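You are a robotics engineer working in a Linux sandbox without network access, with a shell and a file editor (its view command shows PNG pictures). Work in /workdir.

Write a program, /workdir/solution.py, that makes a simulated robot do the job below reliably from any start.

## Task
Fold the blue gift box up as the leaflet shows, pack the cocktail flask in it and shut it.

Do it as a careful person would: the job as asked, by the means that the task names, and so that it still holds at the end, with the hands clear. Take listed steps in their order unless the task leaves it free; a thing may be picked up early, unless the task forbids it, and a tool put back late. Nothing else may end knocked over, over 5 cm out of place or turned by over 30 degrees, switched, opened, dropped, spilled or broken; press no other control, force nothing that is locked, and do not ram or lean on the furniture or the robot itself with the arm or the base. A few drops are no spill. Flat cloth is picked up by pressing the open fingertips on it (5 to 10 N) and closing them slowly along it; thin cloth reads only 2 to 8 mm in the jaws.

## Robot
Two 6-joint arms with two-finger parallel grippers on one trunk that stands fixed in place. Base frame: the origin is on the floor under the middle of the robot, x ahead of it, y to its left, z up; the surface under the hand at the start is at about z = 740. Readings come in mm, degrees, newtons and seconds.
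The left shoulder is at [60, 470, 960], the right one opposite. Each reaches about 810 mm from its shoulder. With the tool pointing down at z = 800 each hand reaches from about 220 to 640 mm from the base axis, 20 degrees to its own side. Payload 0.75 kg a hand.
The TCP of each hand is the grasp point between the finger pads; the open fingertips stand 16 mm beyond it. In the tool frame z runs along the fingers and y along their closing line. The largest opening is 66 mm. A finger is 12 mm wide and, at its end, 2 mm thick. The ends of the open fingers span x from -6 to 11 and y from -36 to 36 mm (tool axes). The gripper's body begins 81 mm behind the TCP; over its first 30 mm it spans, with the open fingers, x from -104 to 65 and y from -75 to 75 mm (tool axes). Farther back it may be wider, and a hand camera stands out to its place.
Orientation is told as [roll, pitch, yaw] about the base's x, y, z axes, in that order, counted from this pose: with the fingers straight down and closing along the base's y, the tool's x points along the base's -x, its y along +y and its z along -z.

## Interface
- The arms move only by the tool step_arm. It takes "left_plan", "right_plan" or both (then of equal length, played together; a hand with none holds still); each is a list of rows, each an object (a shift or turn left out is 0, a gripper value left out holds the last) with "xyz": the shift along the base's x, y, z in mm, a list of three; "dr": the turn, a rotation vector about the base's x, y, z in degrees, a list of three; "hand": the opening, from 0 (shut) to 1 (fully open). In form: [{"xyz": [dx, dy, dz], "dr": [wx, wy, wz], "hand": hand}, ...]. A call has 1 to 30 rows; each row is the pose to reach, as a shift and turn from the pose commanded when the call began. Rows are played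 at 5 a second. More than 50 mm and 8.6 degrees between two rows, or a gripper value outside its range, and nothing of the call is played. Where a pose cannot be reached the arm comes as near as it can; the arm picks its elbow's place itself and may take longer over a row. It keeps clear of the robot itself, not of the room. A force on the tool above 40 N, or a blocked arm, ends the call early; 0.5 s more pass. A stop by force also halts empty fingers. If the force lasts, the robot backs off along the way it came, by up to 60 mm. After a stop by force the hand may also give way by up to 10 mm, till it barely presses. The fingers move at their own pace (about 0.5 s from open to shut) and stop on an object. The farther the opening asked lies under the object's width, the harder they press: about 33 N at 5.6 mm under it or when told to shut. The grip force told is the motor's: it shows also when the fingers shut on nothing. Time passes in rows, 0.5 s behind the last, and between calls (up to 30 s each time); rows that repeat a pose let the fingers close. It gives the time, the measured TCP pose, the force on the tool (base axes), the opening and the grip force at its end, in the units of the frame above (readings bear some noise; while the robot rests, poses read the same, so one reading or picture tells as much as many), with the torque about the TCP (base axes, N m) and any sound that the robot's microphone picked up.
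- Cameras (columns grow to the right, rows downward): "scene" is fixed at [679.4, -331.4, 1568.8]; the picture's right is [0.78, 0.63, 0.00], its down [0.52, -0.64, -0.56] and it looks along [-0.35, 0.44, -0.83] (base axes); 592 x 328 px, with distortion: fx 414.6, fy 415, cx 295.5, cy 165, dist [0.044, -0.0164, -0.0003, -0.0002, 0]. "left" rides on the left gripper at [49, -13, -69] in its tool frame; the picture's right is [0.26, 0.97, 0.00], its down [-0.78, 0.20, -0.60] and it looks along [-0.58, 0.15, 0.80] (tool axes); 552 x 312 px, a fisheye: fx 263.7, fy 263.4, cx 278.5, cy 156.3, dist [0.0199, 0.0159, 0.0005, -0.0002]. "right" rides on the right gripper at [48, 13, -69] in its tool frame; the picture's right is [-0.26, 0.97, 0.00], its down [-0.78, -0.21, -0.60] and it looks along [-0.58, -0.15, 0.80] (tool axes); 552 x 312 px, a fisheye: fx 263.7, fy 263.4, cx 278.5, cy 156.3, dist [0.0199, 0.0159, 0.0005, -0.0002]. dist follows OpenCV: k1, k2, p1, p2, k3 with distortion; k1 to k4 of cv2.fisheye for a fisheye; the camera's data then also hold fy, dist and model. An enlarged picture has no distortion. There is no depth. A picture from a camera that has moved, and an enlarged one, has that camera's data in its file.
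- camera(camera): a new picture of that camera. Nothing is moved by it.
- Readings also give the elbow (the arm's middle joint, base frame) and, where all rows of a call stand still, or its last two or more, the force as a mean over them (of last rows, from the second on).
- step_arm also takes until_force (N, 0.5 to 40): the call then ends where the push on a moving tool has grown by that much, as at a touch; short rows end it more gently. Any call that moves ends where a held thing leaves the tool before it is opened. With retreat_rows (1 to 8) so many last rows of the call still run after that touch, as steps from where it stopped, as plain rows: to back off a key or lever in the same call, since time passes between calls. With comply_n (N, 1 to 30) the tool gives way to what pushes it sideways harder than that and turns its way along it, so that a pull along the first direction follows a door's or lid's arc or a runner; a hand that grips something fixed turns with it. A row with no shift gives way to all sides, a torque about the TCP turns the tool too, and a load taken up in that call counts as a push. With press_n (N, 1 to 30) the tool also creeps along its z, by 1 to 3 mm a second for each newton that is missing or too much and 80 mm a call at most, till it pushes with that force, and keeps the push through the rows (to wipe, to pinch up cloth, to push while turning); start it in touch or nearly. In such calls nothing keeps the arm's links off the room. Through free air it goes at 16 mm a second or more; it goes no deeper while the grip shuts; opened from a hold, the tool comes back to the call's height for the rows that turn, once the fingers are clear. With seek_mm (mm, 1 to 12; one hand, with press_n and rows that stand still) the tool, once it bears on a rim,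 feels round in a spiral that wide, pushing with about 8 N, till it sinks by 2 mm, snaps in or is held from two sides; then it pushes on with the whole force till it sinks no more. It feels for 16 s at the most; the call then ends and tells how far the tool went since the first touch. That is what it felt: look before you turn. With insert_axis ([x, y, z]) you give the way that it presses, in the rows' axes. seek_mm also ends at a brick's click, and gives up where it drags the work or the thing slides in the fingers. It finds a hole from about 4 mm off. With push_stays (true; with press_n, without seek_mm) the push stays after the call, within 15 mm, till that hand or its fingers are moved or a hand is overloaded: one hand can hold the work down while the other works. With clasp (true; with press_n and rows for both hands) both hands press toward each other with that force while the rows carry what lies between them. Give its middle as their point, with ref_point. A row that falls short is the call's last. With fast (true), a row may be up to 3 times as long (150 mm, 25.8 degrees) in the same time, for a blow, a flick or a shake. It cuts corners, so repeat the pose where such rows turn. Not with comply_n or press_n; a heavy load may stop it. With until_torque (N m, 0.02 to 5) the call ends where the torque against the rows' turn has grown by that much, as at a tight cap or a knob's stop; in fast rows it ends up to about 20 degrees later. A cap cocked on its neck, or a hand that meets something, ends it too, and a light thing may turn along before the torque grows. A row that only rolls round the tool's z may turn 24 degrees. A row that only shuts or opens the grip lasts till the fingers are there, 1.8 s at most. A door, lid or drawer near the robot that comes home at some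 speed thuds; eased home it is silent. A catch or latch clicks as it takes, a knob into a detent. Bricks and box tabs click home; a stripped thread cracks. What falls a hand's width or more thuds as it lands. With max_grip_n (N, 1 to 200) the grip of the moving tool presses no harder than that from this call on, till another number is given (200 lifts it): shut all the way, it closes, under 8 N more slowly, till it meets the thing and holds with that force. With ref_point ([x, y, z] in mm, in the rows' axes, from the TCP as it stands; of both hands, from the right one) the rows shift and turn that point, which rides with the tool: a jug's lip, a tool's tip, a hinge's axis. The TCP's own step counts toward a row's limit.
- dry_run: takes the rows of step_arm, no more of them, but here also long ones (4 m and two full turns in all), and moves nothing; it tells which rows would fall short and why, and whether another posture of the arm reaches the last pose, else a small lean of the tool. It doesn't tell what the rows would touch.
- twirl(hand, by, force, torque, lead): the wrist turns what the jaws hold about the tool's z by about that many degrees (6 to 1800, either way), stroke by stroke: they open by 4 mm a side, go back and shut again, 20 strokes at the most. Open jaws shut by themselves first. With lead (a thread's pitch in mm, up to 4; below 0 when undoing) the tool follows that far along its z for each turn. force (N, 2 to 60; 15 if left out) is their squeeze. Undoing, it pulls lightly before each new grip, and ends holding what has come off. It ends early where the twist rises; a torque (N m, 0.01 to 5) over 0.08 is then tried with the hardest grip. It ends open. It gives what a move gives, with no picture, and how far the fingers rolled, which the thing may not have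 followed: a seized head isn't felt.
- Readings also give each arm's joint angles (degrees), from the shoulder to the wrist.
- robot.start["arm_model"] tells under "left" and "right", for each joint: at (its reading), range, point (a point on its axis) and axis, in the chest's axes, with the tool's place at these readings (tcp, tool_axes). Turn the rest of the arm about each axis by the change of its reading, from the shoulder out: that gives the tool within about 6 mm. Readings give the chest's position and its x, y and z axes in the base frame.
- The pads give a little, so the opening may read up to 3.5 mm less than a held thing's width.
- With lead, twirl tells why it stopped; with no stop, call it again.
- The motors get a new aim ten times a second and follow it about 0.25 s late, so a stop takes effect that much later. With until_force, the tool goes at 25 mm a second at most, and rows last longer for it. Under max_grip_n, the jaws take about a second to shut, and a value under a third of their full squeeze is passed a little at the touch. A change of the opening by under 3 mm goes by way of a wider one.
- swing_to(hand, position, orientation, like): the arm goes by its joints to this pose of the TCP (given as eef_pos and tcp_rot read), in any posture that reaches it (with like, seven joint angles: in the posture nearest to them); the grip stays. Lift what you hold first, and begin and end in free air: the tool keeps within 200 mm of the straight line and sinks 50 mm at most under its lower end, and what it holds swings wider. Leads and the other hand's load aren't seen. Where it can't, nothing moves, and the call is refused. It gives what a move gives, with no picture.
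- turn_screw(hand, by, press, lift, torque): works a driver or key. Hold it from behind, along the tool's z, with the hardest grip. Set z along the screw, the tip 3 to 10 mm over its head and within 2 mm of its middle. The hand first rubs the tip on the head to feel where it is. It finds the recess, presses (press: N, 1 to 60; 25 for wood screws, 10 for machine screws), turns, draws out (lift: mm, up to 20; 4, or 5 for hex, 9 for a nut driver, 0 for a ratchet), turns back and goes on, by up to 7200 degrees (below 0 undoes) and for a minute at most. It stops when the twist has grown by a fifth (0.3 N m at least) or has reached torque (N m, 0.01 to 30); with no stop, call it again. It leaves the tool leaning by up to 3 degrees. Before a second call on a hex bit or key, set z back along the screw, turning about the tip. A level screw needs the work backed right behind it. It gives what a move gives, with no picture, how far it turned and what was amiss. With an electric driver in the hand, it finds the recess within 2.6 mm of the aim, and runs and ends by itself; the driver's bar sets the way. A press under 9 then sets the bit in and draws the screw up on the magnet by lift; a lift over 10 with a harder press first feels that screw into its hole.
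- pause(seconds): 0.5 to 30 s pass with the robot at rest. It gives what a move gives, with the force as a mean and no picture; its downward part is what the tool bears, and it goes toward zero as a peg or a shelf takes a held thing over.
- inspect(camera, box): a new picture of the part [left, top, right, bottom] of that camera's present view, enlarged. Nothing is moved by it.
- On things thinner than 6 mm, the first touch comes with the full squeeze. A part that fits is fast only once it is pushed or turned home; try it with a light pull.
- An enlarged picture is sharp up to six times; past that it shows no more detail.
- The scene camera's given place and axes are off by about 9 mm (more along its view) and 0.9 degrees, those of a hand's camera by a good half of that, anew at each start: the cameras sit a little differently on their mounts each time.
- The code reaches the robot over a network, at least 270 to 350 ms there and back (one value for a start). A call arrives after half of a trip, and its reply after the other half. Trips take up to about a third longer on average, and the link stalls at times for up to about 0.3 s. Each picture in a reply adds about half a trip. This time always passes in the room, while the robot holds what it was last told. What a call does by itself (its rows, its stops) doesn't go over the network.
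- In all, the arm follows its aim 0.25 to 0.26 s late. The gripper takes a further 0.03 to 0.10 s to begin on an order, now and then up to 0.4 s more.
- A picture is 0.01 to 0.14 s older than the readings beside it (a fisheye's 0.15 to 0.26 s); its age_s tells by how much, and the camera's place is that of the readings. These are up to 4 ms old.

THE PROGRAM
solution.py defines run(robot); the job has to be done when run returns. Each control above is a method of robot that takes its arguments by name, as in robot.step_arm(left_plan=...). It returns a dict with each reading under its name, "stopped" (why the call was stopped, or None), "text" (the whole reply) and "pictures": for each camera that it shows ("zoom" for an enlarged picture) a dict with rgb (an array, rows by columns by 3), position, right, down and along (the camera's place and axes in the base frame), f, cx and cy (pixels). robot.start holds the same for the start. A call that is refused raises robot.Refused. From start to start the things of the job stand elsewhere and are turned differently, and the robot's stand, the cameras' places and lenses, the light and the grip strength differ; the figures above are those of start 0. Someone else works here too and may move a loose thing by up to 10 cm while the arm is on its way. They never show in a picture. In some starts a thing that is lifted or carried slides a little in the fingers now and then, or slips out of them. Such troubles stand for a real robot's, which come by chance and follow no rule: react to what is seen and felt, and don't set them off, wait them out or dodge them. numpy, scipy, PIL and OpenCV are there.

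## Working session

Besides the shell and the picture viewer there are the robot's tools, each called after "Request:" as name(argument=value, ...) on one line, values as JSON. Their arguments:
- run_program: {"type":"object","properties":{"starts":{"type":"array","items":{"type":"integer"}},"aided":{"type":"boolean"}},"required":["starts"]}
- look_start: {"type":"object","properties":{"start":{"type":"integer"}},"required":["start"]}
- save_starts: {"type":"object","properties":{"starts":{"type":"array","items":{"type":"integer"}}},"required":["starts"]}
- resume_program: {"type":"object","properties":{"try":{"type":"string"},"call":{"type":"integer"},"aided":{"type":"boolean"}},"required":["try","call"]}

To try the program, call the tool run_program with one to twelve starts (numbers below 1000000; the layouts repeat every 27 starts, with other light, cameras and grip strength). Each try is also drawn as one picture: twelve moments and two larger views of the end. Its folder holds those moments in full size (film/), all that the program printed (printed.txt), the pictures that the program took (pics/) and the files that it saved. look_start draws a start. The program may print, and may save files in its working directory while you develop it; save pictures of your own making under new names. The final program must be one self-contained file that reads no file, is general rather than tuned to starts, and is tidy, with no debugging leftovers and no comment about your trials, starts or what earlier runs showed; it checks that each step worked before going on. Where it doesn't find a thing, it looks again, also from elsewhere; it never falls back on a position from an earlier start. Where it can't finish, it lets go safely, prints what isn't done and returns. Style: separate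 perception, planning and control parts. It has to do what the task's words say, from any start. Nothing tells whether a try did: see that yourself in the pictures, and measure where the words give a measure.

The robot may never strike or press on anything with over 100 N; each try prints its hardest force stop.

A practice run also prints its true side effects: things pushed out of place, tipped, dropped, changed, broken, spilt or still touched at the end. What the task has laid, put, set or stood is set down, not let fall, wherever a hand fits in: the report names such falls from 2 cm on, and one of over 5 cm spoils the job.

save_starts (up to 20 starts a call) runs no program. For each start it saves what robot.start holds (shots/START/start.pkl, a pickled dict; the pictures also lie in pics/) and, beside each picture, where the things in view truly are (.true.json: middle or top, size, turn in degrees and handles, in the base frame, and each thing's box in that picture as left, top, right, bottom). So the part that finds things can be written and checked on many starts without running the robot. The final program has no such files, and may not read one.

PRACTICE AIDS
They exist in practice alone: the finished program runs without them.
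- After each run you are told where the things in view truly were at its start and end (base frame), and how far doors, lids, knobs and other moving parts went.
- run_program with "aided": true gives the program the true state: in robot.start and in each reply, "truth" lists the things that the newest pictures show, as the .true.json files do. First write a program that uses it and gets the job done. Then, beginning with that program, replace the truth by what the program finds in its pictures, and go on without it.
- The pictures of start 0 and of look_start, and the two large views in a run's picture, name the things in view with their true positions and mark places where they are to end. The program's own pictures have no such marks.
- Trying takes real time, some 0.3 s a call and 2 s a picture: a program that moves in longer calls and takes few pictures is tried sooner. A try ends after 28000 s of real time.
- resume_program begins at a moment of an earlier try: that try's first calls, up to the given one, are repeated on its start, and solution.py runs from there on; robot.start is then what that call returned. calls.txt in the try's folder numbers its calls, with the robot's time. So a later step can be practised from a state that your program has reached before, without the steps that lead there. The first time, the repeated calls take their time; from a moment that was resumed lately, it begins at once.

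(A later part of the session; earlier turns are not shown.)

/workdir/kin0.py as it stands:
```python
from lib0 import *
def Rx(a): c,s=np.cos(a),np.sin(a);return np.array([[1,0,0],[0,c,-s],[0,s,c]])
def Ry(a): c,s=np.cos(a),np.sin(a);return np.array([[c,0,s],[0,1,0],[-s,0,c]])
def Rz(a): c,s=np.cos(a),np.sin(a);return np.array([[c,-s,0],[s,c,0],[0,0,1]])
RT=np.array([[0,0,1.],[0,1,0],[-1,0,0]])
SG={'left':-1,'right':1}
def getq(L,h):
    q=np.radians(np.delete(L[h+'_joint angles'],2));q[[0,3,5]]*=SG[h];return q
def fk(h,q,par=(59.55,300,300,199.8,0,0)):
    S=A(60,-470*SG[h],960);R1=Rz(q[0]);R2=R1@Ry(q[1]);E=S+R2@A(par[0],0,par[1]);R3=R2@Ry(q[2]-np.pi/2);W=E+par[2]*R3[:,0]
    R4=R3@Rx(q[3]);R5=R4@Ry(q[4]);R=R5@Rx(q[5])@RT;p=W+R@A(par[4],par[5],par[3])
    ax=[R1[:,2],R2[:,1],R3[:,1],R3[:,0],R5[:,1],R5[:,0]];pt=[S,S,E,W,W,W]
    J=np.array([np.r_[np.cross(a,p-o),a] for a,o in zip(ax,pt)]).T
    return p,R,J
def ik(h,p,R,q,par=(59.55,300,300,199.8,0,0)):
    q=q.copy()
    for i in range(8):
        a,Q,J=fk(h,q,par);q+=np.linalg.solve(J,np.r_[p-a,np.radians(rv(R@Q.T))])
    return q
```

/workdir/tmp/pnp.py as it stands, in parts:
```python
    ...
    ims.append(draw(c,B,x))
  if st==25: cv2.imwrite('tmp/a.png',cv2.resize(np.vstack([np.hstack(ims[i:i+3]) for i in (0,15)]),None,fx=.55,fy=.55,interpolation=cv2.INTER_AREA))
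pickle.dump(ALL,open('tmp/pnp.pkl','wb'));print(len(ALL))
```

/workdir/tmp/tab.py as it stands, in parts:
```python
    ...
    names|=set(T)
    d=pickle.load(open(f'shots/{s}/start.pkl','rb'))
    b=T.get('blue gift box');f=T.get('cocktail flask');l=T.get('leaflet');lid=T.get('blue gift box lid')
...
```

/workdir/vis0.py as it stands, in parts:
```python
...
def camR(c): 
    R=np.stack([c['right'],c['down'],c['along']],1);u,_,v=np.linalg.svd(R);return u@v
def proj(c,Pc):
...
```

```bash
cd /workdir
mkdir -p src; cat > src/a_geom.py <<'E'
import numpy as np
import cv2
from scipy.ndimage import map_coordinates
from scipy.optimize import least_squares
from scipy.spatial.transform import Rotation

# ----------------------------------------------------------------------------
# Geometry and kinematics (mm; angles in degrees unless they are joint angles)
# ----------------------------------------------------------------------------
HANDS = ("left", "right")
SIDE = {"left": 1, "right": -1}
TABLE_Z = 740.0
TIP = 16.0
MAX_GAP = 66.0
TOOL_DOWN = np.diag([-1.0, 1.0, -1.0])
FLANGE = np.array([[0.0, 0, 1], [0, 1, 0], [-1, 0, 0]])
JOINT_MIN = np.radians([-175, -104, 2, -175, -105, -175])
JOINT_MAX = np.radians([175, 70, 178, 175, 126, 175])
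UPPER_ARM, FOREARM, HAND_LENGTH = (59.55, 0.0, 300.0), 300.0, 199.8 + TIP


def vec(*values):
    return np.array(values, float)


def unit(v):
    v = np.asarray(v, float)
    return v / (np.linalg.norm(v) + 1e-12)


def sind(a):
    return np.sin(np.radians(a))


def cosd(a):
    return np.cos(np.radians(a))


def wrap(a):
    return (a + 180.0) % 360.0 - 180.0


def turn(rotvec):
    return cv2.Rodrigues(np.radians(np.asarray(rotvec, float)))[0]


def turn_of(matrix):
    return Rotation.from_matrix(matrix).as_rotvec(degrees=True)


def rot_x(a):
    c, s = np.cos(a), np.sin(a)
    return np.array([[1, 0, 0], [0, c, -s], [0, s, c]])


def rot_y(a):
    c, s = np.cos(a), np.sin(a)
    return np.array([[c, 0, s], [0, 1, 0], [-s, 0, c]])


def rot_z(a):
    c, s = np.cos(a), np.sin(a)
    return np.array([[c, -s, 0], [s, c, 0], [0, 0, 1]])


def from_rpy(rpy):
    return Rotation.from_euler("xyz", rpy, degrees=True).as_matrix() @ TOOL_DOWN


def to_rpy(axes):
    return Rotation.from_matrix(axes @ TOOL_DOWN).as_euler("xyz", degrees=True)


def tool_axes(z, x=None, y=None):
    """Tool axes with the fingers along z and the x or y axis near the given one."""
    z = unit(z)
    x = unit(np.cross(y, z)) if x is None else unit(x - z * (z @ x))
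    return np.stack([x, np.cross(z, x), z], 1)


def shoulder_of(hand):
    return vec(60.0, 470.0 * SIDE[hand], 960.0)


def chain(hand, q):
    """Elbow, wrist, fingertip, tool axes and the six joint axes."""
    waist = rot_z(q[0])
    upper = waist @ rot_y(q[1])
    fore = upper @ rot_y(q[2] - np.pi / 2)
    pitched = fore @ rot_x(q[3]) @ rot_y(q[4])
    axes = pitched @ rot_x(q[5]) @ FLANGE
    elbow = shoulder_of(hand) + upper @ UPPER_ARM
    wrist = elbow + FOREARM * fore[:, 0]
    joints = np.array([waist[:, 2], upper[:, 1], fore[:, 1], fore[:, 0], pitched[:, 1], pitched[:, 0]])
    return elbow, wrist, wrist + HAND_LENGTH * axes[:, 2], axes, joints


def forward(hand, q):
    """Pose of the point midway between the fingertips."""
    return chain(hand, q)[2:4]


def jacobian(hand, q):
    elbow, wrist, tip, _, joints = chain(hand, q)
    origins = np.array([shoulder_of(hand)] * 2 + [elbow] + [wrist] * 3)
    return np.vstack([np.cross(joints, tip - origins).T, joints.T])


def inverse(hand, tip, axes, near):
    """Joint angles (elbow up) for a fingertip pose, nearest to `near`; None if out of reach."""
    d = tip - HAND_LENGTH * axes[:, 2] - shoulder_of(hand)
    upper, span = np.linalg.norm(UPPER_ARM), np.linalg.norm(d)
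    if not 60.0 < span < upper + FOREARM - 0.5:
        return None
    kink = np.arctan2(UPPER_ARM[0], UPPER_ARM[2])
    q0 = np.arctan2(d[1], d[0])
    q1 = (np.arctan2(np.hypot(d[0], d[1]), d[2]) - kink
          - np.arccos((upper ** 2 + span ** 2 - FOREARM ** 2) / (2 * upper * span)))
    q2 = np.pi + kink - np.arccos((upper ** 2 + FOREARM ** 2 - span ** 2) / (2 * upper * FOREARM))
    m = (rot_z(q0) @ rot_y(q1 + q2 - np.pi / 2)).T @ axes @ FLANGE.T
    options = []
    for s in (1, -1):
        q = vec(q0, q1, q2, np.arctan2(s * m[1, 0], -s * m[2, 0]),
                s * np.arccos(np.clip(m[0, 0], -1, 1)), np.arctan2(s * m[0, 1], s * m[0, 2]))
        options.append(near + (q - near + np.pi) % (2 * np.pi) - np.pi)
    return min(options, key=lambda q: np.abs(q - near).sum())


class Frame:
    """A frame lying on the table: x, y and heading."""

    def __init__(self, x, y, heading):
        self.origin = vec(x, y, TABLE_Z)
        self.heading = float(heading)
        self.axes = rot_z(np.radians(heading))

    def __call__(self, *p):
        return self.origin + self.dir(*p)

    def dir(self, *p):
        return (np.asarray(p[0], float) if len(p) == 1 else vec(*p)) @ self.axes.T

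    def local(self, p):
        return (np.asarray(p) - self.origin) @ self.axes

    def params(self):
        return vec(self.origin[0], self.origin[1], self.heading)


E
cat > src/c_ctrl.py <<'E'
# ----------------------------------------------------------------------------
# Control: arms that follow true fingertip poses in spite of offsets and friction
# ----------------------------------------------------------------------------
FRICTION = np.radians([0.15, 0.75, 0.48, 0.30, 0.25, 0.30])
STIFFNESS = 1000.0 * vec(260, 265, 227, 25, 60, 12)
SAG = np.radians([0.0, -2.0, -1.0, 0.0, -2.0, 0.0]) / 1000.0
ROWS_PER_CALL = 30


class Trouble(Exception):
    """A step did not work."""


class Way:
    """A waypoint: true fingertip pose, finger gap (mm) and the force (N) to push with."""

    def __init__(self, tip=None, axes=None, gap=None, push=None):
        self.tip, self.axes, self.gap, self.push = tip, axes, gap, push


class Arm:
    def __init__(self, hand):
        self.hand = hand
        self.offset = np.zeros(6)
        self.bias = np.zeros(6)
        self.slip = np.zeros(6)
        self.push = np.zeros(3)
        self.q = self.gap = self.command = self.goal = self.q_goal = self.q_command = None

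    def read(self, reply):
        q = np.radians(np.delete(reply[self.hand + "_joint angles"], 2))
        q[[0, 3, 5]] *= -SIDE[self.hand]
        axes = from_rpy(reply[self.hand + "_tcp_rot"])
        self.read_pose = np.asarray(reply[self.hand + "_eef_pos"]) + TIP * axes[:, 2], axes
        tip, model_axes = forward(self.hand, q)
        weight = vec(1, 1, 1, 60, 60, 60)
        error = np.r_[self.read_pose[0] - TIP * axes[:, 2] - tip + TIP * model_axes[:, 2],
                      np.radians(turn_of(axes @ model_axes.T))] * weight
        jac = jacobian(self.hand, q) * weight[:, None]
        self.q = q + np.linalg.solve(jac.T @ jac + 60.0 ** 2 * np.eye(6), jac.T @ error)
        self.gap = reply[self.hand + "_finger_gap"]
        self.force = np.asarray(reply[self.hand + "_ft_force"])

    @property
    def pose(self):
        return forward(self.hand, self.q + self.offset)

    @property
    def tip(self):
        return self.pose[0]

    def restart(self, command=None):
        """Forget the goal, after the robot has set the commanded pose itself."""
        self.command = command or self.read_pose
        self.q_command = inverse(self.hand, *self.command, self.q)
        self.goal, self.q_goal = self.pose, self.q.copy()
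        self.push = np.zeros(3)
        self.slip = np.clip((self.q_command - self.q - self.sag(self.q)) / FRICTION, -1, 1)

    def sag(self, q):
        jac = jacobian(self.hand, q)
        centre = -125.0 * forward(self.hand, q)[1][:, 2]
        return -SAG * (jac[2] + np.cross(jac[3:].T, centre)[:, 2]) + self.bias

    def joints_for(self, tip, axes, near):
        q = inverse(self.hand, tip, axes, near + self.offset)
        if q is None or np.any(q - self.offset < JOINT_MIN) or np.any(q - self.offset > JOINT_MAX):
            raise Trouble("the %s arm cannot reach %s" % (self.hand, np.round(tip)))
        return q - self.offset

    def commands(self, rows):
        """Joint commands for rows of (tip, axes, gap, push), led by friction, sag and load."""
        out, last, slip = [], self.q, self.slip
        for tip, axes, gap, push in rows:
            q = self.joints_for(tip, axes, last)
            load = jacobian(self.hand, q)[:3].T @ push / STIFFNESS
            slip = np.clip(slip + (q - last) / (0.08 * FRICTION), -1, 1)
            out.append((q + self.sag(q) + load + slip * FRICTION, q, slip, gap))
            last = q
        return out

    def learn(self, q_before):
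        """Update the joint bias from a move through free air."""
        lead = self.q_command - self.q - self.sag(self.q)
        moved = (self.q - q_before) * self.slip > np.radians(0.12)
        rest = lead - np.clip(lead, -FRICTION, FRICTION)
        self.bias += np.where(moved, 0.6 * (lead - self.slip * FRICTION), 0.8 * rest)

    def load(self):
        """Joint torques (N mm) beyond friction that the arm exerts."""
        lead = self.q_command - self.q - self.sag(self.q)
        return (lead - np.clip(lead, -FRICTION, FRICTION)) * STIFFNESS


class Rig:
    """Both arms and the link to the robot."""

    def __init__(self, robot):
        self.robot = robot
        self.arms = {hand: Arm(hand) for hand in HANDS}
        self.sounds = []
        self.take(robot.start)
        for arm in self.arms.values():
            arm.restart()

    def take(self, reply):
        self.reply = reply
        if "left_eef_pos" in reply:
            for arm in self.arms.values():
                arm.read(reply)
        return reply

    def call(self, name, **arguments):
        return self.take(getattr(self.robot, name)(**arguments))

    def swing(self, hand, tip, axes, like=None):
        """Move by the joints through free air; this also fixes the commanded pose."""
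        arm = self.arms[hand]
        q = arm.joints_for(tip, axes, arm.q if like is None else like)
        command = forward(hand, q + arm.sag(q))
        angles = np.degrees(q)
        angles[[0, 3, 5]] *= -SIDE[hand]
        self.call("swing_to", hand=hand, position=(command[0] - TIP * command[1][:, 2]).tolist(),
                  orientation=to_rpy(command[1]).tolist(), like=np.insert(angles, 2, 0.0).tolist())
        arm.restart(command)

    def rows_for(self, paths, step, swivel):
        rows = {hand: [] for hand in paths}
        state = {hand: (*self.arms[hand].goal, None, self.arms[hand].push) for hand in paths}
        for i in range(max(len(path) for path in paths.values())):
            legs, count = {}, 1
            for hand, path in paths.items():
                way, (tip, axes, gap, push) = path[min(i, len(path) - 1)], state[hand]
                state[hand] = (tip if way.tip is None else np.asarray(way.tip, float),
                               axes if way.axes is None else way.axes, way.gap,
                               np.zeros(3) if way.push is None else np.asarray(way.push, float))
                shift, spin = state[hand][0] - tip, turn_of(state[hand][1] @ axes.T)
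                legs[hand] = tip, axes, push, shift, spin
                count = max(count, int(np.ceil(np.linalg.norm(shift) / step - 0.01)),
                            int(np.ceil(np.linalg.norm(spin) / swivel - 0.01)))
            for hand, (tip, axes, push, shift, spin) in legs.items():
                for f in np.arange(1, count + 1) / count:
                    rows[hand].append((tip + f * shift, turn(f * spin) @ axes, state[hand][2],
                                       push + f * (state[hand][3] - push)))
        return rows

    def move(self, paths, step=25.0, swivel=5.0, wait=0, free=(), **options):
        """Run both hands' waypoints together. `free` names the hands that touch nothing."""
        paths = {h: p if isinstance(p, list) else [p] for h, p in paths.items()}
        rows = self.rows_for(paths, step, swivel)
        rows = {hand: r + r[-1:] * wait for hand, r in rows.items()}
        for first in range(0, len(next(iter(rows.values()))), ROWS_PER_CALL):
            plans, ends = {}, {}
            for hand, part in rows.items():
                arm, part = self.arms[hand], part[first:first + ROWS_PER_CALL]
                commands = arm.commands(part)
                plans[hand + "_plan"] = [self.row(arm, q, gap) for q, _, _, gap in commands]
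                ends[hand] = part[-1], commands[-1], commands[-2][1] if len(part) > 1 else arm.q
            reply = self.call("step_arm", **plans, **options)
            if reply["stopped"]:
                for hand in rows:
                    self.arms[hand].restart()
                return False
            for hand, (row, (q_command, q, slip, _), q_before) in ends.items():
                arm = self.arms[hand]
                arm.goal, arm.push = row[:2], row[3]
                arm.q_command, arm.q_goal, arm.slip = q_command, q, slip
                arm.command = forward(hand, q_command)
                if hand in free:
                    arm.learn(q_before)
        return True

    @staticmethod
    def row(arm, q, gap):
        tip, axes = forward(arm.hand, q)
        shift = tip - TIP * axes[:, 2] - arm.command[0] + TIP * arm.command[1][:, 2]
        row = {"xyz": shift.tolist(), "dr": turn_of(axes @ arm.command[1].T).tolist()}
        if gap is not None:
            row["hand"] = float(np.clip(gap / MAX_GAP, 0, 1))
        return row


E
cat > dev.py <<'E'
import sys,pickle,glob
for _f in sorted(glob.glob('/workdir/src/*.py')): exec(compile(open(_f).read(),_f,'exec'))
np.set_printoptions(suppress=True,precision=1,linewidth=200)
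E
cat > solution.py <<'E'
exec(open('/workdir/dev.py').read())
def run(robot):
    g=Rig(robot);rng=np.random.default_rng(0);out=[]
    g.swing('left',vec(250,450,980),from_rpy([0,0,0]));print(g.reply['text'][-300:])
    g.swing('right',vec(330,-480,980),from_rpy([0,0,0]))
    def rec(h,tag):
        a=g.arms[h];out.append((h,tag,a.q.copy(),a.q_command.copy(),a.q_goal.copy(),a.slip.copy(),a.bias.copy(),a.tip-a.goal[0],a.force.copy(),np.array(g.reply[h+'_torque'])))
    for h,s in(('left',1),('right',-1)):
        a=g.arms[h];home=a.goal
        for i in range(10):
            P=vec(rng.uniform(280,420),s*rng.uniform(0,160),rng.uniform(790,860))
            R=from_rpy([-s*rng.uniform(10,35),rng.uniform(-20,15),0])@turn([0,0,rng.uniform(-60,60)+s*50])
            g.move({h:Way(P,R,0)},free=[h]);rec(h,'big')
            g.move({h:Way()},free=[h]);rec(h,'again')
            for j in range(3):
                d=unit(rng.normal(size=3)*[1,1,.7])
                for k in range(2):
                    g.move({h:Way(a.goal[0]+d*rng.uniform(3,12))},step=4,free=[h]);rec(h,'small')
            g.call('pause',seconds=1);rec(h,'pause')
        g.move({h:Way(*home)},free=[h])
    pickle.dump(out,open('id.pkl','wb'))
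    for tag in('big','again','small','pause'):
        e=np.array([o[7] for o in out if o[1]==tag]);print(tag,e.mean(0),e.std(0))
    h='right';a=g.arms[h]
    for P,R in((vec(330,-150,770),from_rpy([0,0,60])),(vec(450,-100,770),from_rpy([25,-15,60]))):
        g.move({h:[Way(P+[0,0,60],R),Way(P)]},free=[h])
        for z in range(754,715,-3):
            ok=g.move({h:Way(vec(*P[:2],z))},step=4);print(z,a.tip,a.force,a.load()/1000,np.degrees(a.q_command-a.q).round(2).tolist())
            if a.force[2]>28:break
        g.move({h:Way(P+[0,0,60])})
E
```

```text
(no output)
```

Request:
run_program(starts=[25], aided=true)

```text
start 25: the program ran to its end; ended at 340 s after 214 calls; force stops 0; side effects: none; picture: runs/009_start25/film.png
truly, at the start (base frame, mm): blue gift box middle [365.0, 58.0, 741.0], turned -31.0 degrees; cocktail flask middle [637.0, 93.0, 752.0], turned -133.0 degrees; blue gift box inside top [367.0, 61.0, 743.0], turned -31.0 degrees; blue gift box left lid wing middle [363.0, 238.0, 741.0], turned to 0.0 degrees (shut 90.0, open 0.0); blue gift box lid middle [444.0, 188.0, 741.0], turned to -0.0 degrees (shut 90.0, open 0.0); blue gift box tuck flap middle [482.0, 249.0, 741.0], turned to -0.0 degrees (shut 90.0, open 0.0); blue gift box left back ear middle [313.0, 178.0, 741.0], turned to 0.0 degrees (shut 90.0, open 0.0); blue gift box back wall middle [405.0, 124.0, 741.0], turned to -0.0 degrees (shut 90.0, open 0.0); blue gift box right front ear middle [417.0, -62.0, 741.0], turned to -0.0 degrees (shut 90.0, open 0.0); blue gift box front wall middle [325.0, -8.0, 741.0], turned to 0.0 degrees (shut 90.0, open 0.0); leaflet middle [544.0, 420.0, 873.0], turned -36.0 degrees; blue gift box right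 lid wing middle [526.0, 139.0, 741.0], turned to 0.0 degrees (shut 90.0, open 0.0); blue gift box left outer wall middle [268.0, 117.0, 741.0], turned to -0.0 degrees (shut 90.0, open 0.0); blue gift box left wall top middle [243.0, 132.0, 741.0], turned to -0.0 degrees (shut 90.0, open 0.0); blue gift box right outer wall middle [463.0, -1.0, 741.0], turned to -0.0 degrees (shut 90.0, open 0.0); blue gift box right back ear middle [496.0, 67.0, 741.0], turned to 0.0 degrees (shut 90.0, open 0.0)
truly, at the end (base frame, mm): blue gift box middle [365.0, 58.0, 741.0], turned -31.0 degrees; cocktail flask middle [637.0, 93.0, 752.0], turned -133.0 degrees; blue gift box inside top [367.0, 61.0, 743.0], turned -31.0 degrees; blue gift box right front ear middle [417.0, -62.0, 741.0], turned to -0.0 degrees (shut 90.0, open 0.0); blue gift box right inner wall middle [511.0, -31.0, 741.0], turned to 0.0 degrees (shut 90.0, open 0.0); blue gift box right wall top middle [487.0, -16.0, 741.0], turned to -0.0 degrees (shut 90.0, open 0.0); blue gift box right outer wall middle [463.0, -1.0, 741.0], turned to -0.0 degrees (shut 90.0, open 0.0); blue gift box front wall middle [325.0, -8.0, 741.0], turned to 0.0 degrees (shut 90.0, open 0.0); blue gift box right back ear middle [496.0, 67.0, 741.0], turned to 0.0 degrees (shut 90.0, open 0.0); blue gift box back wall middle [405.0, 124.0, 741.0], turned to -0.0 degrees (shut 90.0, open 0.0); blue gift box right lid wing middle [526.0, 139.0, 741.0], turned to 0.0 degrees (shut 90.0, open 0.0); blue gift box left front ear middle [234.0, 49.0, 741.0], turned to -0.0 degrees (shut 90.0, open 0.0); blue gift box left outer wall middle [268.0, 117.0, 741.0], turned to -0.0 degrees (shut 90.0, open 0.0); blue gift box lid middle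 [444.0, 188.0, 741.0], turned to -0.0 degrees (shut 90.0, open 0.0); blue gift box left back ear middle [313.0, 178.0, 741.0], turned to 0.0 degrees (shut 90.0, open 0.0); blue gift box left wall top middle [243.0, 132.0, 741.0], turned to -0.0 degrees (shut 90.0, open 0.0)
truly, parts that move: blue gift box left lid wing turns from 90 (shut) to 0 (open) degrees: 0 at the start, 0 to 0 on the way, 0 at the end; blue gift box lid turns from 90 (shut) to 0 (open) degrees: -0 at the start, -0 to -0 on the way, -0 at the end; blue gift box tuck flap turns from 90 (shut) to 0 (open) degrees: -0 at the start, -0 to -0 on the way, -0 at the end; blue gift box left back ear turns from 90 (shut) to 0 (open) degrees: 0 at the start, 0 to 0 on the way, 0 at the end; blue gift box back wall turns from 90 (shut) to 0 (open) degrees: -0 at the start, -0 to -0 on the way, -0 at the end; blue gift box right front ear turns from 90 (shut) to 0 (open) degrees: -0 at the start, -0 to -0 on the way, -0 at the end; blue gift box front wall turns from 90 (shut) to 0 (open) degrees: 0 at the start, 0 to 0 on the way, 0 at the end; blue gift box right lid wing turns from 90 (shut) to 0 (open) degrees: 0 at the start, 0 to 0 on the way, 0 at the end
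3  741.4] [-1.9 -3.2  3.8] [ 0.   0.   0.   0.   0.  -0.1] [-0.01, -0.3, -0.43, 0.09, -0.13, -0.55]
739 [ 330.  -149.1  739.3] [-1.9 -2.4  3.5] [ 0.   0.3  0.   0.   0.  -0.1] [0.04, -0.15, -0.54, 0.37, 0.03, -0.54]
736 [ 331.4 -147.9  736.8] [-4.8 -5.1  3.7] [ 0.1  0.   0.  -0.1 -0.2 -0.1] [0.05, -0.34, -0.47, -0.21, -0.38, -0.44]
733 [ 329.9 -149.8  732.6] [-0.1  0.2  2.9] [ 0.   0.   0.2 -0.   0.   0. ] [0.04, -0.3, 0.06, -0.12, -0.19, -0.13]
730 [ 329.7 -149.8  729.4] [0.4 1.3 4.5] [ 0.   0.   0.1 -0.1  0.   0. ] [0.03, -0.31, 0.04, -0.13, -0.16, 0.47]
727 [ 329.6 -150.1  727.1] [1.2 0.2 2.8] [ 0.   0.2  0.  -0.  -0.   0. ] [-0.11, -0.18, -0.07, -0.09, -0.22, 0.05]
724 [ 331.6 -148.7  725. ] [-4.8 -5.   5. ] [ 0.   0.3  0.   0.   0.  -0.1] [-0.21, -0.16, -0.77, 0.18, -0.07, -0.45]
721 [ 329.5 -149.3  720.9] [1.2 1.7 3. ] [0. 0. 0. 0. 0. 0.] [-0.23, -0.24, 0.03, 0.13, -0.15, -0.08]
718 [ 329.7 -149.5  717.7] [-1.5 -3.2  3.7] [ 0.1  0.   0.  -0.1  0.   0. ] [0.07, -0.26, -0.45, -0.35, -0.11, 0.42]
754 [451.7 -98.1 755.9] [-7.  -4.5  2.9] [ 0.   0.   0.   0.  -0.2  0. ] [0.09, -0.44, -0.48, 0.44, -0.35, -0.05]
751 [451.  -98.9 751.3] [1.5 0.  3.5] [-0.4  0.   0.9  0.   0.  -0. ] [-0.22, -0.39, 0.05, 0.45, 0.03, -0.12]
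748 [450.2 -99.5 748.1] [1.7 0.2 2.6] [-0.4  0.3  0.   0.   0.  -0. ] [-0.23, -0.26, -0.24, 0.46, 0.13, -0.1]
745 [452.4 -98.4 746.7] [-9.3 -5.4  5.4] [-0.2  0.   0.   0.1 -0.1 -0.1] [-0.19, -0.43, -0.49, 0.57, -0.2, -0.29]
742 [450.5 -98.5 742.5] [1.6 0.2 3. ] [-0.2  0.   0.6  0.   0.  -0. ] [-0.18, -0.38, -0.01, 0.14, -0.01, -0.17]
739 [ 450.  -100.8  738. ] [-1.3 -0.1  2.8] [-0.1  0.   0.4  0.  -0.1 -0. ] [-0.17, -0.44, -0.06, 0.14, -0.17, -0.05]
736 [ 450.  -100.3  736.2] [-2.9 -2.8  4.2] [ 0.   0.1  0.   0.  -0.1  0. ] [-0.08, -0.31, -0.19, 0.3, -0.16, 0.02]
733 [451.7 -99.2 736. ] [-9.6 -6.9  5.8] [ 0.4  0.5  0.   0.  -0.4 -0. ] [0.25, -0.23, -0.71, 0.24, -0.47, -0.24]
730 [452.3 -98.9 735.9] [ 5.1 -0.8 12.7] [ 1.3  2.   0.6 -0.1 -0.4 -0.1] [0.44, 0.1, -0.02, -0.34, -0.47, -0.33]
727 [452.4 -98.8 735.9] [ 1.7 -1.8 16.6] [ 1.2  4.2  0.  -0.3 -0.4 -0.1] [0.41, 0.57, -0.28, -0.83, -0.46, -0.49]
724 [452.7 -98.7 735.9] [-16.7 -13.6  20.9] [ 0.9  5.1  0.  -0.1 -1.  -0.1] [0.36, 0.76, -0.89, -0.39, -1.07, -0.68]
721 [452.6 -98.8 735.9] [-13.3 -10.9  23.7] [ 1.   7.2  0.  -0.1 -1.  -0.2] [0.38, 1.22, -0.24, -0.44, -1.11, -0.84]
718 [453.  -98.5 735.7] [-15.9 -15.   27.4] [ 1.1  7.3  0.   0.  -2.  -0.2] [0.4, 1.23, -0.59, -0.15, -1.99, -1.06]
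```

```bash
cd /workdir; head -14 runs/009_start25/printed.txt | cut -c1-220; cat > tmp/id3.py <<'E'
exec(open('/workdir/dev.py').read())
np.set_printoptions(precision=2)
out=pickle.load(open('runs/009_start25/id.pkl','rb'))
for h in HANDS:
    O=[o for o in out if o[0]==h]
    Q=np.array([o[2] for o in O]);D=np.degrees(np.array([o[3] for o in O])-Q);dq=np.degrees(np.diff(Q,axis=0,prepend=Q[:1]))
    G=[]
    for q in Q:
        jac=jacobian(h,q);c=-125*forward(h,q)[1][:,2];G.append(-(jac[2]+np.cross(jac[3:].T,c)[:,2])/1000)
    G=np.array(G);S=np.array([o[5] for o in O])
    for j in range(6):
        m=(dq[:,j]*S[:,j]>.12);Am=np.c_[S[:,j],G[:,j],np.ones(len(Q))][m];c=np.linalg.lstsq(Am,D[m,j],rcond=None)[0]
        print(h,j,c,'sd %.2f'%(D[m,j]-Am@c).std(),m.sum(),'g %.2f'%G[:,j].mean())
    if h=='right':
        for i in range(9,36): print(O[i][1],'dq',dq[i,:5],'D',D[i,:5],'s',S[i,:5].round(1),'e',O[i][7].round(1))
E
python3 tmp/id3.py
```

```text
.5, -2.6, -0.5]
right_torque: [0.05, -0.14, -0.01]
right_finger_gap: 66.0
right_finger_force: 0.1
right_joint angles: [52.4, 18.2, 0.0, 71.7, 0.1, 90.9, 52.2]
right_elbow: [152.3, -351.1, 1225.9]
chest position: [0.0, 0.0, 960.0]
chest axes: [[1.0, 0.0001, 0.0], [-0.0001, 1.0, 0.0], [0.0, 0.0, 1.0]]
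big [-0.4 -0.2  0.2] [1.  0.7 1.2]
again [ 0.   0.3 -0.1] [0.8 0.7 0.9]
small [ 0.   0.  -0.1] [0.8 0.8 1.3]
pause [ 0.2 -0.   0.2] [0.7 0.6 0.7]
754 [ 329.6 -149.9  753.7] [ 0.1 -0.3  3.2] [ 0.   0.   0.2  0.  -0.1  0. ] [-0.13, -0.29, 0.06, 0.09, -0.28, -0.08]
751 [ 330.3 -150.8  751. ] [1.9 0.3 3. ] [ 0.5  0.4  0.  -0.   0.   0. ] [0.15, -0.13, -0.18, -0.04, -0.02, 0.04]
left 0 [ 0.17  0.   -0.02] sd 0.08 67 g 0.00
left 1 [ 0.81 -2.53  0.18] sd 0.11 62 g 0.47
left 2 [ 0.41 -2.32  0.13] sd 0.19 68 g 0.26
left 3 [ 0.11 -9.44  0.07] sd 0.30 57 g 0.02
left 4 [ 0.16 -3.61  0.01] sd 0.21 66 g 0.01
left 5 [0.13 0.   0.01] sd 0.31 65 g -0.00
right 0 [0.15 0.   0.01] sd 0.08 68 g 0.00
right 1 [ 0.79 -2.75  0.18] sd 0.11 74 g 0.44
right 2 [ 0.36 -1.46 -0.01] sd 0.17 74 g 0.27
right 3 [  0.18 -10.08  -0.08] sd 0.28 66 g -0.02
right 4 [ 0.2  -4.35  0.06] sd 0.19 65 g 0.02
right 5 [0.26 0.   0.04] sd 0.29 68 g -0.00
big dq [ -2.09  10.31 -19.53  -0.75  10.98] D [-0.06 -0.25 -1.03  0.03  0.39] s [-1.  1. -1. -1.  1.] e [ 1.  -1.3  0.5]
again dq [ 0.23  0.22 -0.49 -0.2   0.02] D [ 0.11 -0.4  -0.61  0.26  0.  ] s [ 1.   1.  -1.  -0.9 -0.4] e [1.1 1.  0.7]
small dq [ 0.23 -0.33  3.04  0.7  -1.7 ] D [ 0.08 -2.18  0.18  0.81 -0.36] s [ 1. -1.  1.  1. -1.] e [-1.7 -1.  -3.3]
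small dq [ 0.16 -0.7   1.97  0.6  -1.62] D [ 0.09 -2.15  0.27  0.74 -0.43] s [ 1. -1.  1.  1. -1.] e [-0.5  0.1  0.1]
small dq [ 1.05  0.82 -1.36 -0.28 -0.51] D [ 0.08 -0.46 -0.46  0.36 -0.4 ] s [ 1.  1. -1. -1. -1.] e [1.4 1.  2.8]
small dq [ 0.45  0.8  -0.52  0.78 -0.36] D [ 0.25 -0.48 -0.54  0.07 -0.26] s [ 1.   1.  -1.   0.3 -1. ] e [0.9 1.1 1.5]
small dq [ 0.93  0.76 -1.27 -1.09  0.28] D [ 0.07 -0.32 -0.79  0.19  0.29] s [ 1.  1. -1. -1.  1.] e [-0.8 -0.6  0.2]
small dq [ 0.39  0.92 -1.5   0.18  0.37] D [ 0.2  -0.29 -0.9  -0.02  0.27] s [ 1.  1. -1. -1.  1.] e [-0.1 -0.8  0.2]
pause dq [ 0.01  0.04 -0.07 -0.    0.01] D [ 0.19 -0.33 -0.83 -0.02  0.26] s [ 1.  1. -1. -1.  1.] e [ 0.  -0.6  0.2]
big dq [-5.41  0.19 -1.75  3.61 -5.3 ] D [-0.03 -0.37 -0.72  0.59 -0.29] s [-1.  1. -1.  1. -1.] e [ 1.1 -0.3  0.6]
again dq [ 0.25  0.    0.26  0.09 -0.32] D [ 0.09 -0.47  0.05  0.41  0.01] s [ 1.   0.9  1.   0.7 -1. ] e [-0.9  0.9 -0.6]
small dq [-0.5  -0.4   0.22 -0.63  1.36] D [-0.09 -2.31  0.04  0.34 -0.09] s [-1. -1.  1. -1.  1.] e [-1.6 -2.8 -5.4]
small dq [-0.24 -1.61  0.79  0.3  -0.01] D [-0.15 -2.02 -0.5   0.03  0.35] s [-1. -1.  1. -1.  1.] e [-1.6 -0.8 -0.9]
small dq [ 0.48 -1.42  2.27  0.44 -1.13] D [ 0.12 -2.08 -0.11  0.55 -0.2 ] s [ 1. -1.  1.  1. -1.] e [0.2 1.1 1.1]
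small dq [ 0.47 -1.71  3.22  0.68 -1.57] D [ 0.16 -2.07 -0.09  0.34 -0.08] s [ 1. -1.  1.  1. -1.] e [0.6 1.  0.9]
small dq [-0.78 -1.13  3.08  1.01 -1.  ] D [-0.17 -1.99 -0.21  0.1  -0.1 ] s [-1. -1.  1.  1. -1.] e [-0.7  0.6  0.5]
small dq [-0.78 -0.81  2.43  0.47 -1.01] D [-0.17 -2.02 -0.21  0.27  0.02] s [-1. -1.  1.  1. -1.] e [ 0.2 -0.1 -0.4]
pause dq [-0.02 -0.06  0.03  0.   -0.  ] D [-0.15 -1.96 -0.24  0.27  0.02] s [-1. -1.  1.  1. -1.] e [ 0.3 -0.2 -0.1]
big dq [ -4.66 -17.21  22.59  -6.91  -1.11] D [-0.31 -1.53 -0.06  0.12  0.27] s [-1. -1.  1. -1.  1.] e [-0.2  0.1  2. ]
again dq [-0.27  0.13  0.36  0.83 -0.39] D [-0.13  0.   -0.36  0.17  0.04] s [-1.  1.  1.  1. -1.] e [-0.1 -0.3  0.3]
small dq [ 1.01  0.25 -0.62 -0.9   0.3 ] D [ 0.08 -1.36 -0.56  0.16 -0.37] s [ 1.  -0.4 -0.5 -1.  -1. ] e [ 0.7  0.1 -0.5]
small dq [ 1.26 -0.58  0.56  0.52 -0.83] D [ 0.27 -1.51 -0.14 -0.28 -0.2 ] s [ 1. -1.  1. -1. -1.] e [ 0.5 -0.5  0. ]
small dq [ 0.04 -0.32  0.4  -0.51 -0.  ] D [-0.33 -1.6   0.04  0.15  0.32] s [-1. -1.  1. -1.  1.] e [-0.2  0.7 -0.3]
small dq [-1.15 -0.84  1.36  0.95  0.14] D [-0.1  -1.67  0.06  0.25 -0.31] s [-1.  -1.   1.   1.  -0.8] e [ 0.4 -0.1 -0.1]
small dq [ 0.59  0.01  0.6   0.1  -1.1 ] D [ 0.22  0.04 -0.3   0.14  0.04] s [ 1.  1.  1.  1. -1.] e [-0.1 -0.6 -0.1]
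small dq [ 1.51  1.15  0.09 -0.07 -1.38] D [ 0.11 -0.15 -0.11  0.62 -0.05] s [ 1.  1.  1.  1. -1.] e [ 0.1 -0.4 -1.2]
pause dq [ 0.    0.01  0.04 -0.   -0.01] D [ 0.11 -0.17 -0.15  0.62 -0.04] s [ 1.  1.  1.  1. -1.] e [-0.1 -0.6 -1.5]
```

```bash
cd /workdir; sed -i 's/^FRICTION = .*/FRICTION = np.radians([0.16, 0.78, 0.39, 0.18, 0.18, 0.2])/; s/^SAG = .*/SAG = np.radians([0.0, -2.25, -1.65, -9.0, -4.0, 0.0]) \/ 1000.0/' src/c_ctrl.py; cat > tmp/maps.py <<'E'
import sys;sys.path.insert(0,'.')
from vis0 import *
ims=[]
for s in range(27):
    d=pickle.load(open(f'shots/{s}/start.pkl','rb'));c=d['pictures']['scene']
    S=.27;gx=np.arange(900,0,-1/S);gy=np.arange(650,-500,-1/S);GX,GY=np.meshgrid(gx,gy,indexing='ij')
    uv=proj(c,(np.dstack([GX,GY,GX*0+740])-c['position'])@camR(c)).astype('f4')
    im=cv2.remap(c['rgb'][...,::-1].copy(),uv[...,0],uv[...,1],cv2.INTER_LINEAR);im=cv2.convertScaleAbs(im,alpha=1.3)
    px=lambda x,y:(int((650-y)*S),int((900-x)*S))
    for y in(470,-470): cv2.circle(im,px(60,y),int(600*S),(0,0,255),1)
    cv2.drawMarker(im,px(350,0),(0,255,255),0,8);cv2.line(im,px(180,600),px(180,-500),(255,255,255),1)
    cv2.putText(im,str(s),(5,20),0,.7,(0,255,255),2);ims.append(im)
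ims+=[ims[0]*0]*3
cv2.imwrite('tmp/a.png',np.vstack([np.hstack(ims[i:i+6]) for i in range(0,30,6)]))
E
python3 tmp/maps.py
```

```text
(no output)
```

View /workdir/tmp/a.png

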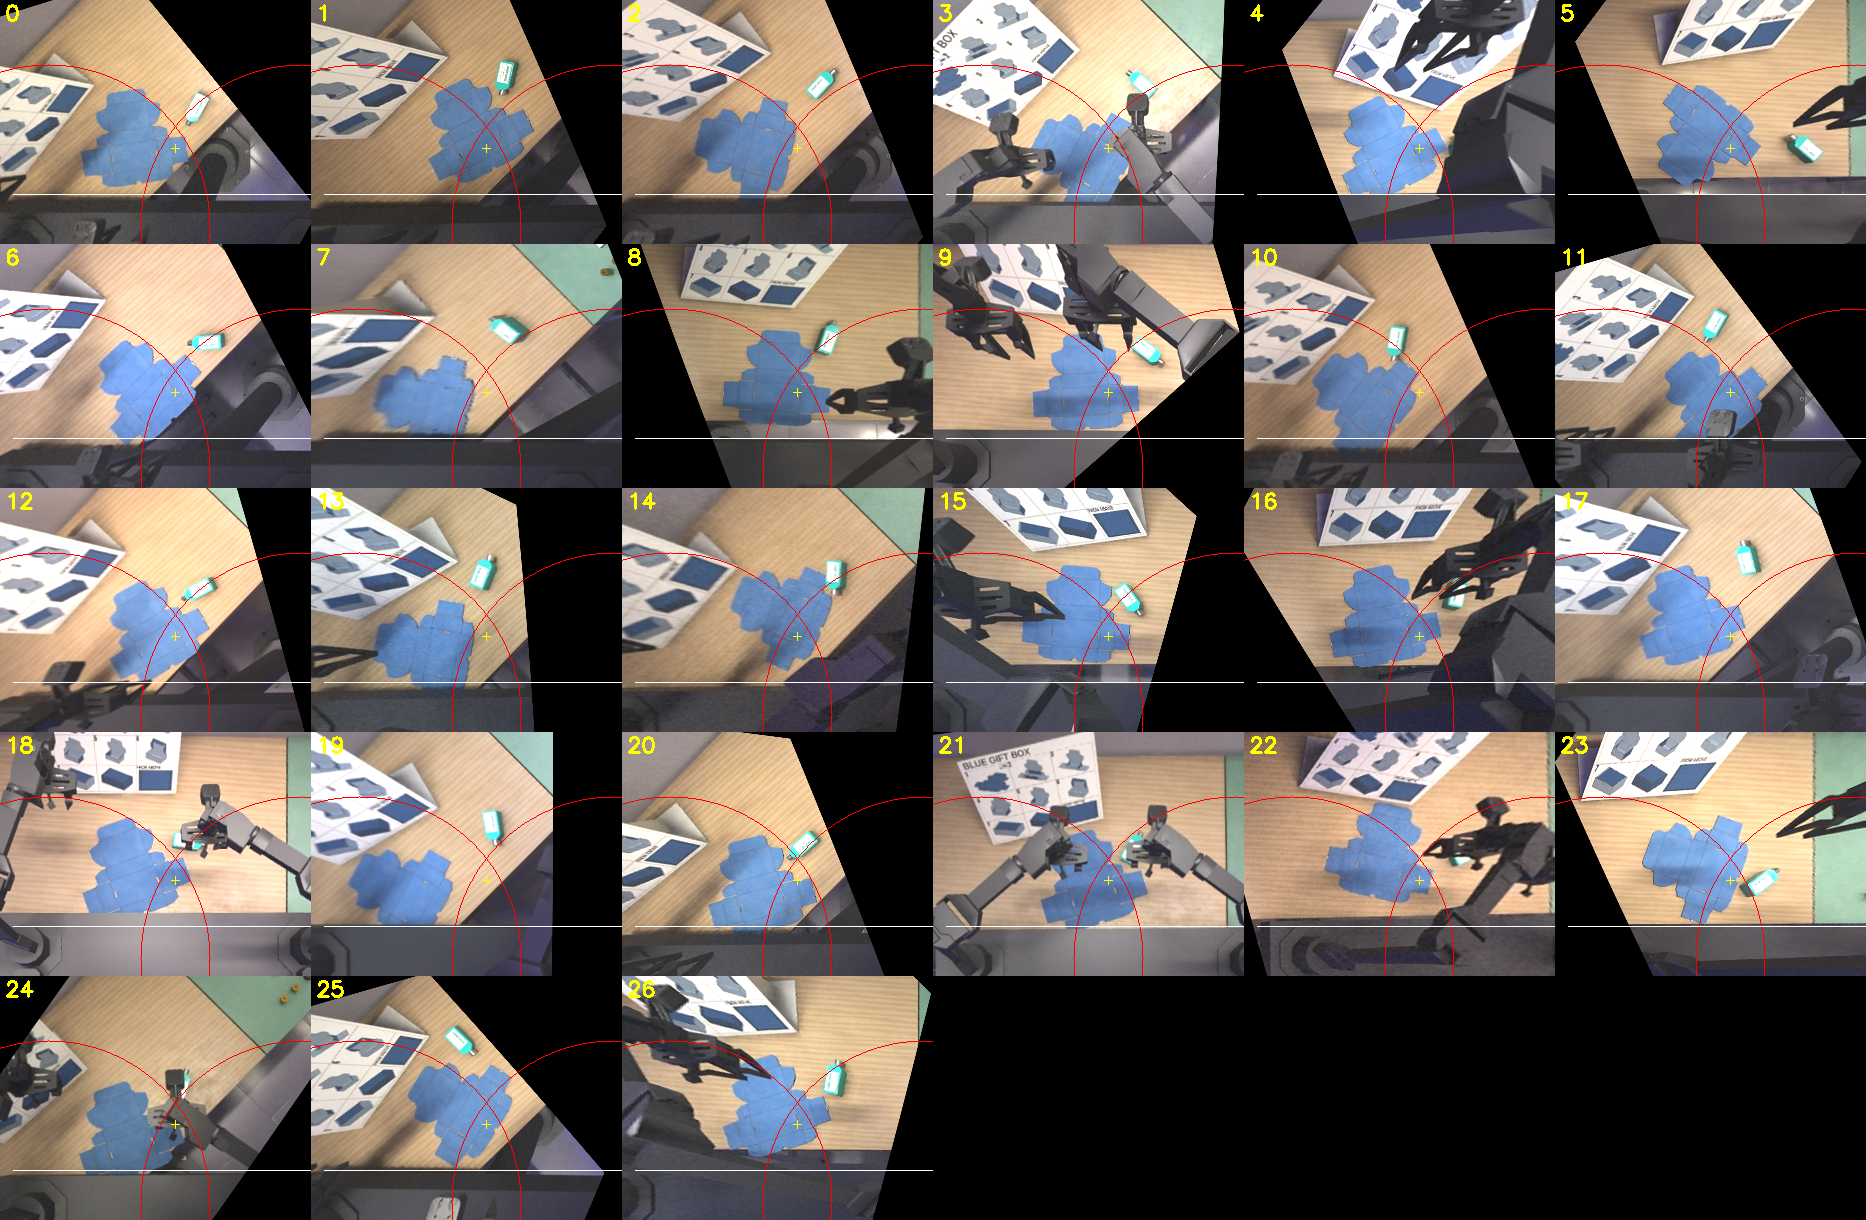

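```bash
cd /workdir
cat >> dev.py <<'E'
exec(compile(open('/workdir/devtools.py').read(),'/workdir/devtools.py','exec'))
E
cat > devtools.py <<'E'
CAL={25:([-0.33,0.92,-0.94,3.01,2.11,-2.1],[-0.95,-0.3,0.15,3.73,-0.64,3.24]),9:([1.22,-0.17,0.11,-4.5,-0.7,2.25],[-1.37,-0.16,-0.67,3.49,2.33,-0.33]),21:([0.62,0.06,0.02,-1.69,0.17,3.87],[0.77,0.01,-0.09,-1.29,-0.48,2.37])}
def setcal(g,s):
    for h,o in zip(HANDS,CAL[s]): g.arms[h].offset=np.radians(o);g.arms[h].restart(g.arms[h].command)
def tangles(r): return {t['name'][14:]:t['now'] for t in r.get('truth',[]) if 'now' in t}
def tbox(r):
    for t in r.get('truth',[]):
        if t['name']=='blue gift box': return t
def tframe(r):
    t=tbox(r);return Frame(*t['centre'][:2],t['yaw']+90)
def short(r):
    t=tbox(r)
    return ' '.join(''.join(w[0] for w in k.split())+'=%.0f'%v for k,v in sorted(tangles(r).items()) if abs(v)>1)+(' box %.0f %.0f %.0f h%.0f t%.0f'%(*t['centre'],t['yaw']+90,t['tilt']) if t else '')
def log(g,h,B,tag=''):
    a=g.arms[h];L=g.reply
    print(tag,h[0],B.local(a.tip),'e',B.local(a.tip)-B.local(a.goal[0]),'F',(a.force@B.axes).round(),'g%.0f'%a.gap,short(L),*[l for l in L['text'].split('\n') if 'sound' in l or 'heard' in l or 'short' in l],L['stopped'] or '')
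def zoom(g,P,size=120):
    c=SCENE[0];d=np.array(P)-c['position'];z=d@c['along'];u=c['cx']+c['f']*(d@c['right'])/z;v=c['cy']+c['f']*(d@c['down'])/z
    w=size/z*c['f'];hh=w*328/592
    u=np.clip(u,w,592-w);v=np.clip(v,hh,328-hh)
    return g.call('inspect',camera='scene',box=[int(u-w),int(v-hh),int(u+w),int(v+hh)])
SCENE=[None]
E
cat > solution.py <<'E'
exec(open('/workdir/dev.py').read())
def run(robot):
    g=Rig(robot);setcal(g,25);B=tframe(robot.start);SCENE[0]=robot.start['pictures']['scene'];L,R='left','right'
    RL=tool_axes(B.dir(-.5,-.3,-1),x=vec(-1,0,0));a=35
    RR=tool_axes(B.dir(sind(a),0,-cosd(a)),x=B.dir(0,1,0))
    g.swing(L,B(35,55,90),RL);g.swing(R,B(-112,-40,90),RR)
    g.move({L:Way(B(35,55,15),gap=0),R:Way(B(-112,-40,15),gap=0)},free=HANDS)
    g.move({L:Way(B(35,55,3),push=[0,0,-10]),R:Way(B(-112,-40,0),push=[0,0,-6])},step=3);log(g,L,B);log(g,R,B)
    z0=B.local(g.arms[R].tip)[2]
    zoom(g,B(-50,0,20),170)
    for x in(-108,-104,-101,-98):
        g.move({R:Way(B(x,-40,z0),push=[0,0,-1])},step=3);log(g,R,B)
    zoom(g,B(-80,-40,10),70)
    for t in(3,6,10,15,20):
        g.move({R:Way(B(-51.5-47*cosd(t),-40,z0+50*sind(t)))},step=3);log(g,R,B)
    zoom(g,B(-80,-40,10),70)
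    for t in(30,45,60):
        g.move({R:Way(B(-51.5-42*cosd(t),-40,z0+42*sind(t)))},step=3);log(g,R,B)
    for x in(-55,-42,-30,-20):
        g.move({R:Way(B(x,-40,z0+34))},step=3);log(g,R,B)
        g.move({R:Way(B(-100,-40,z0+34))},step=10);log(g,R,B)
    g.call('pause',seconds=10);log(g,R,B)
    zoom(g,B(-50,0,20),170)
E
```

```text
(no output)
```

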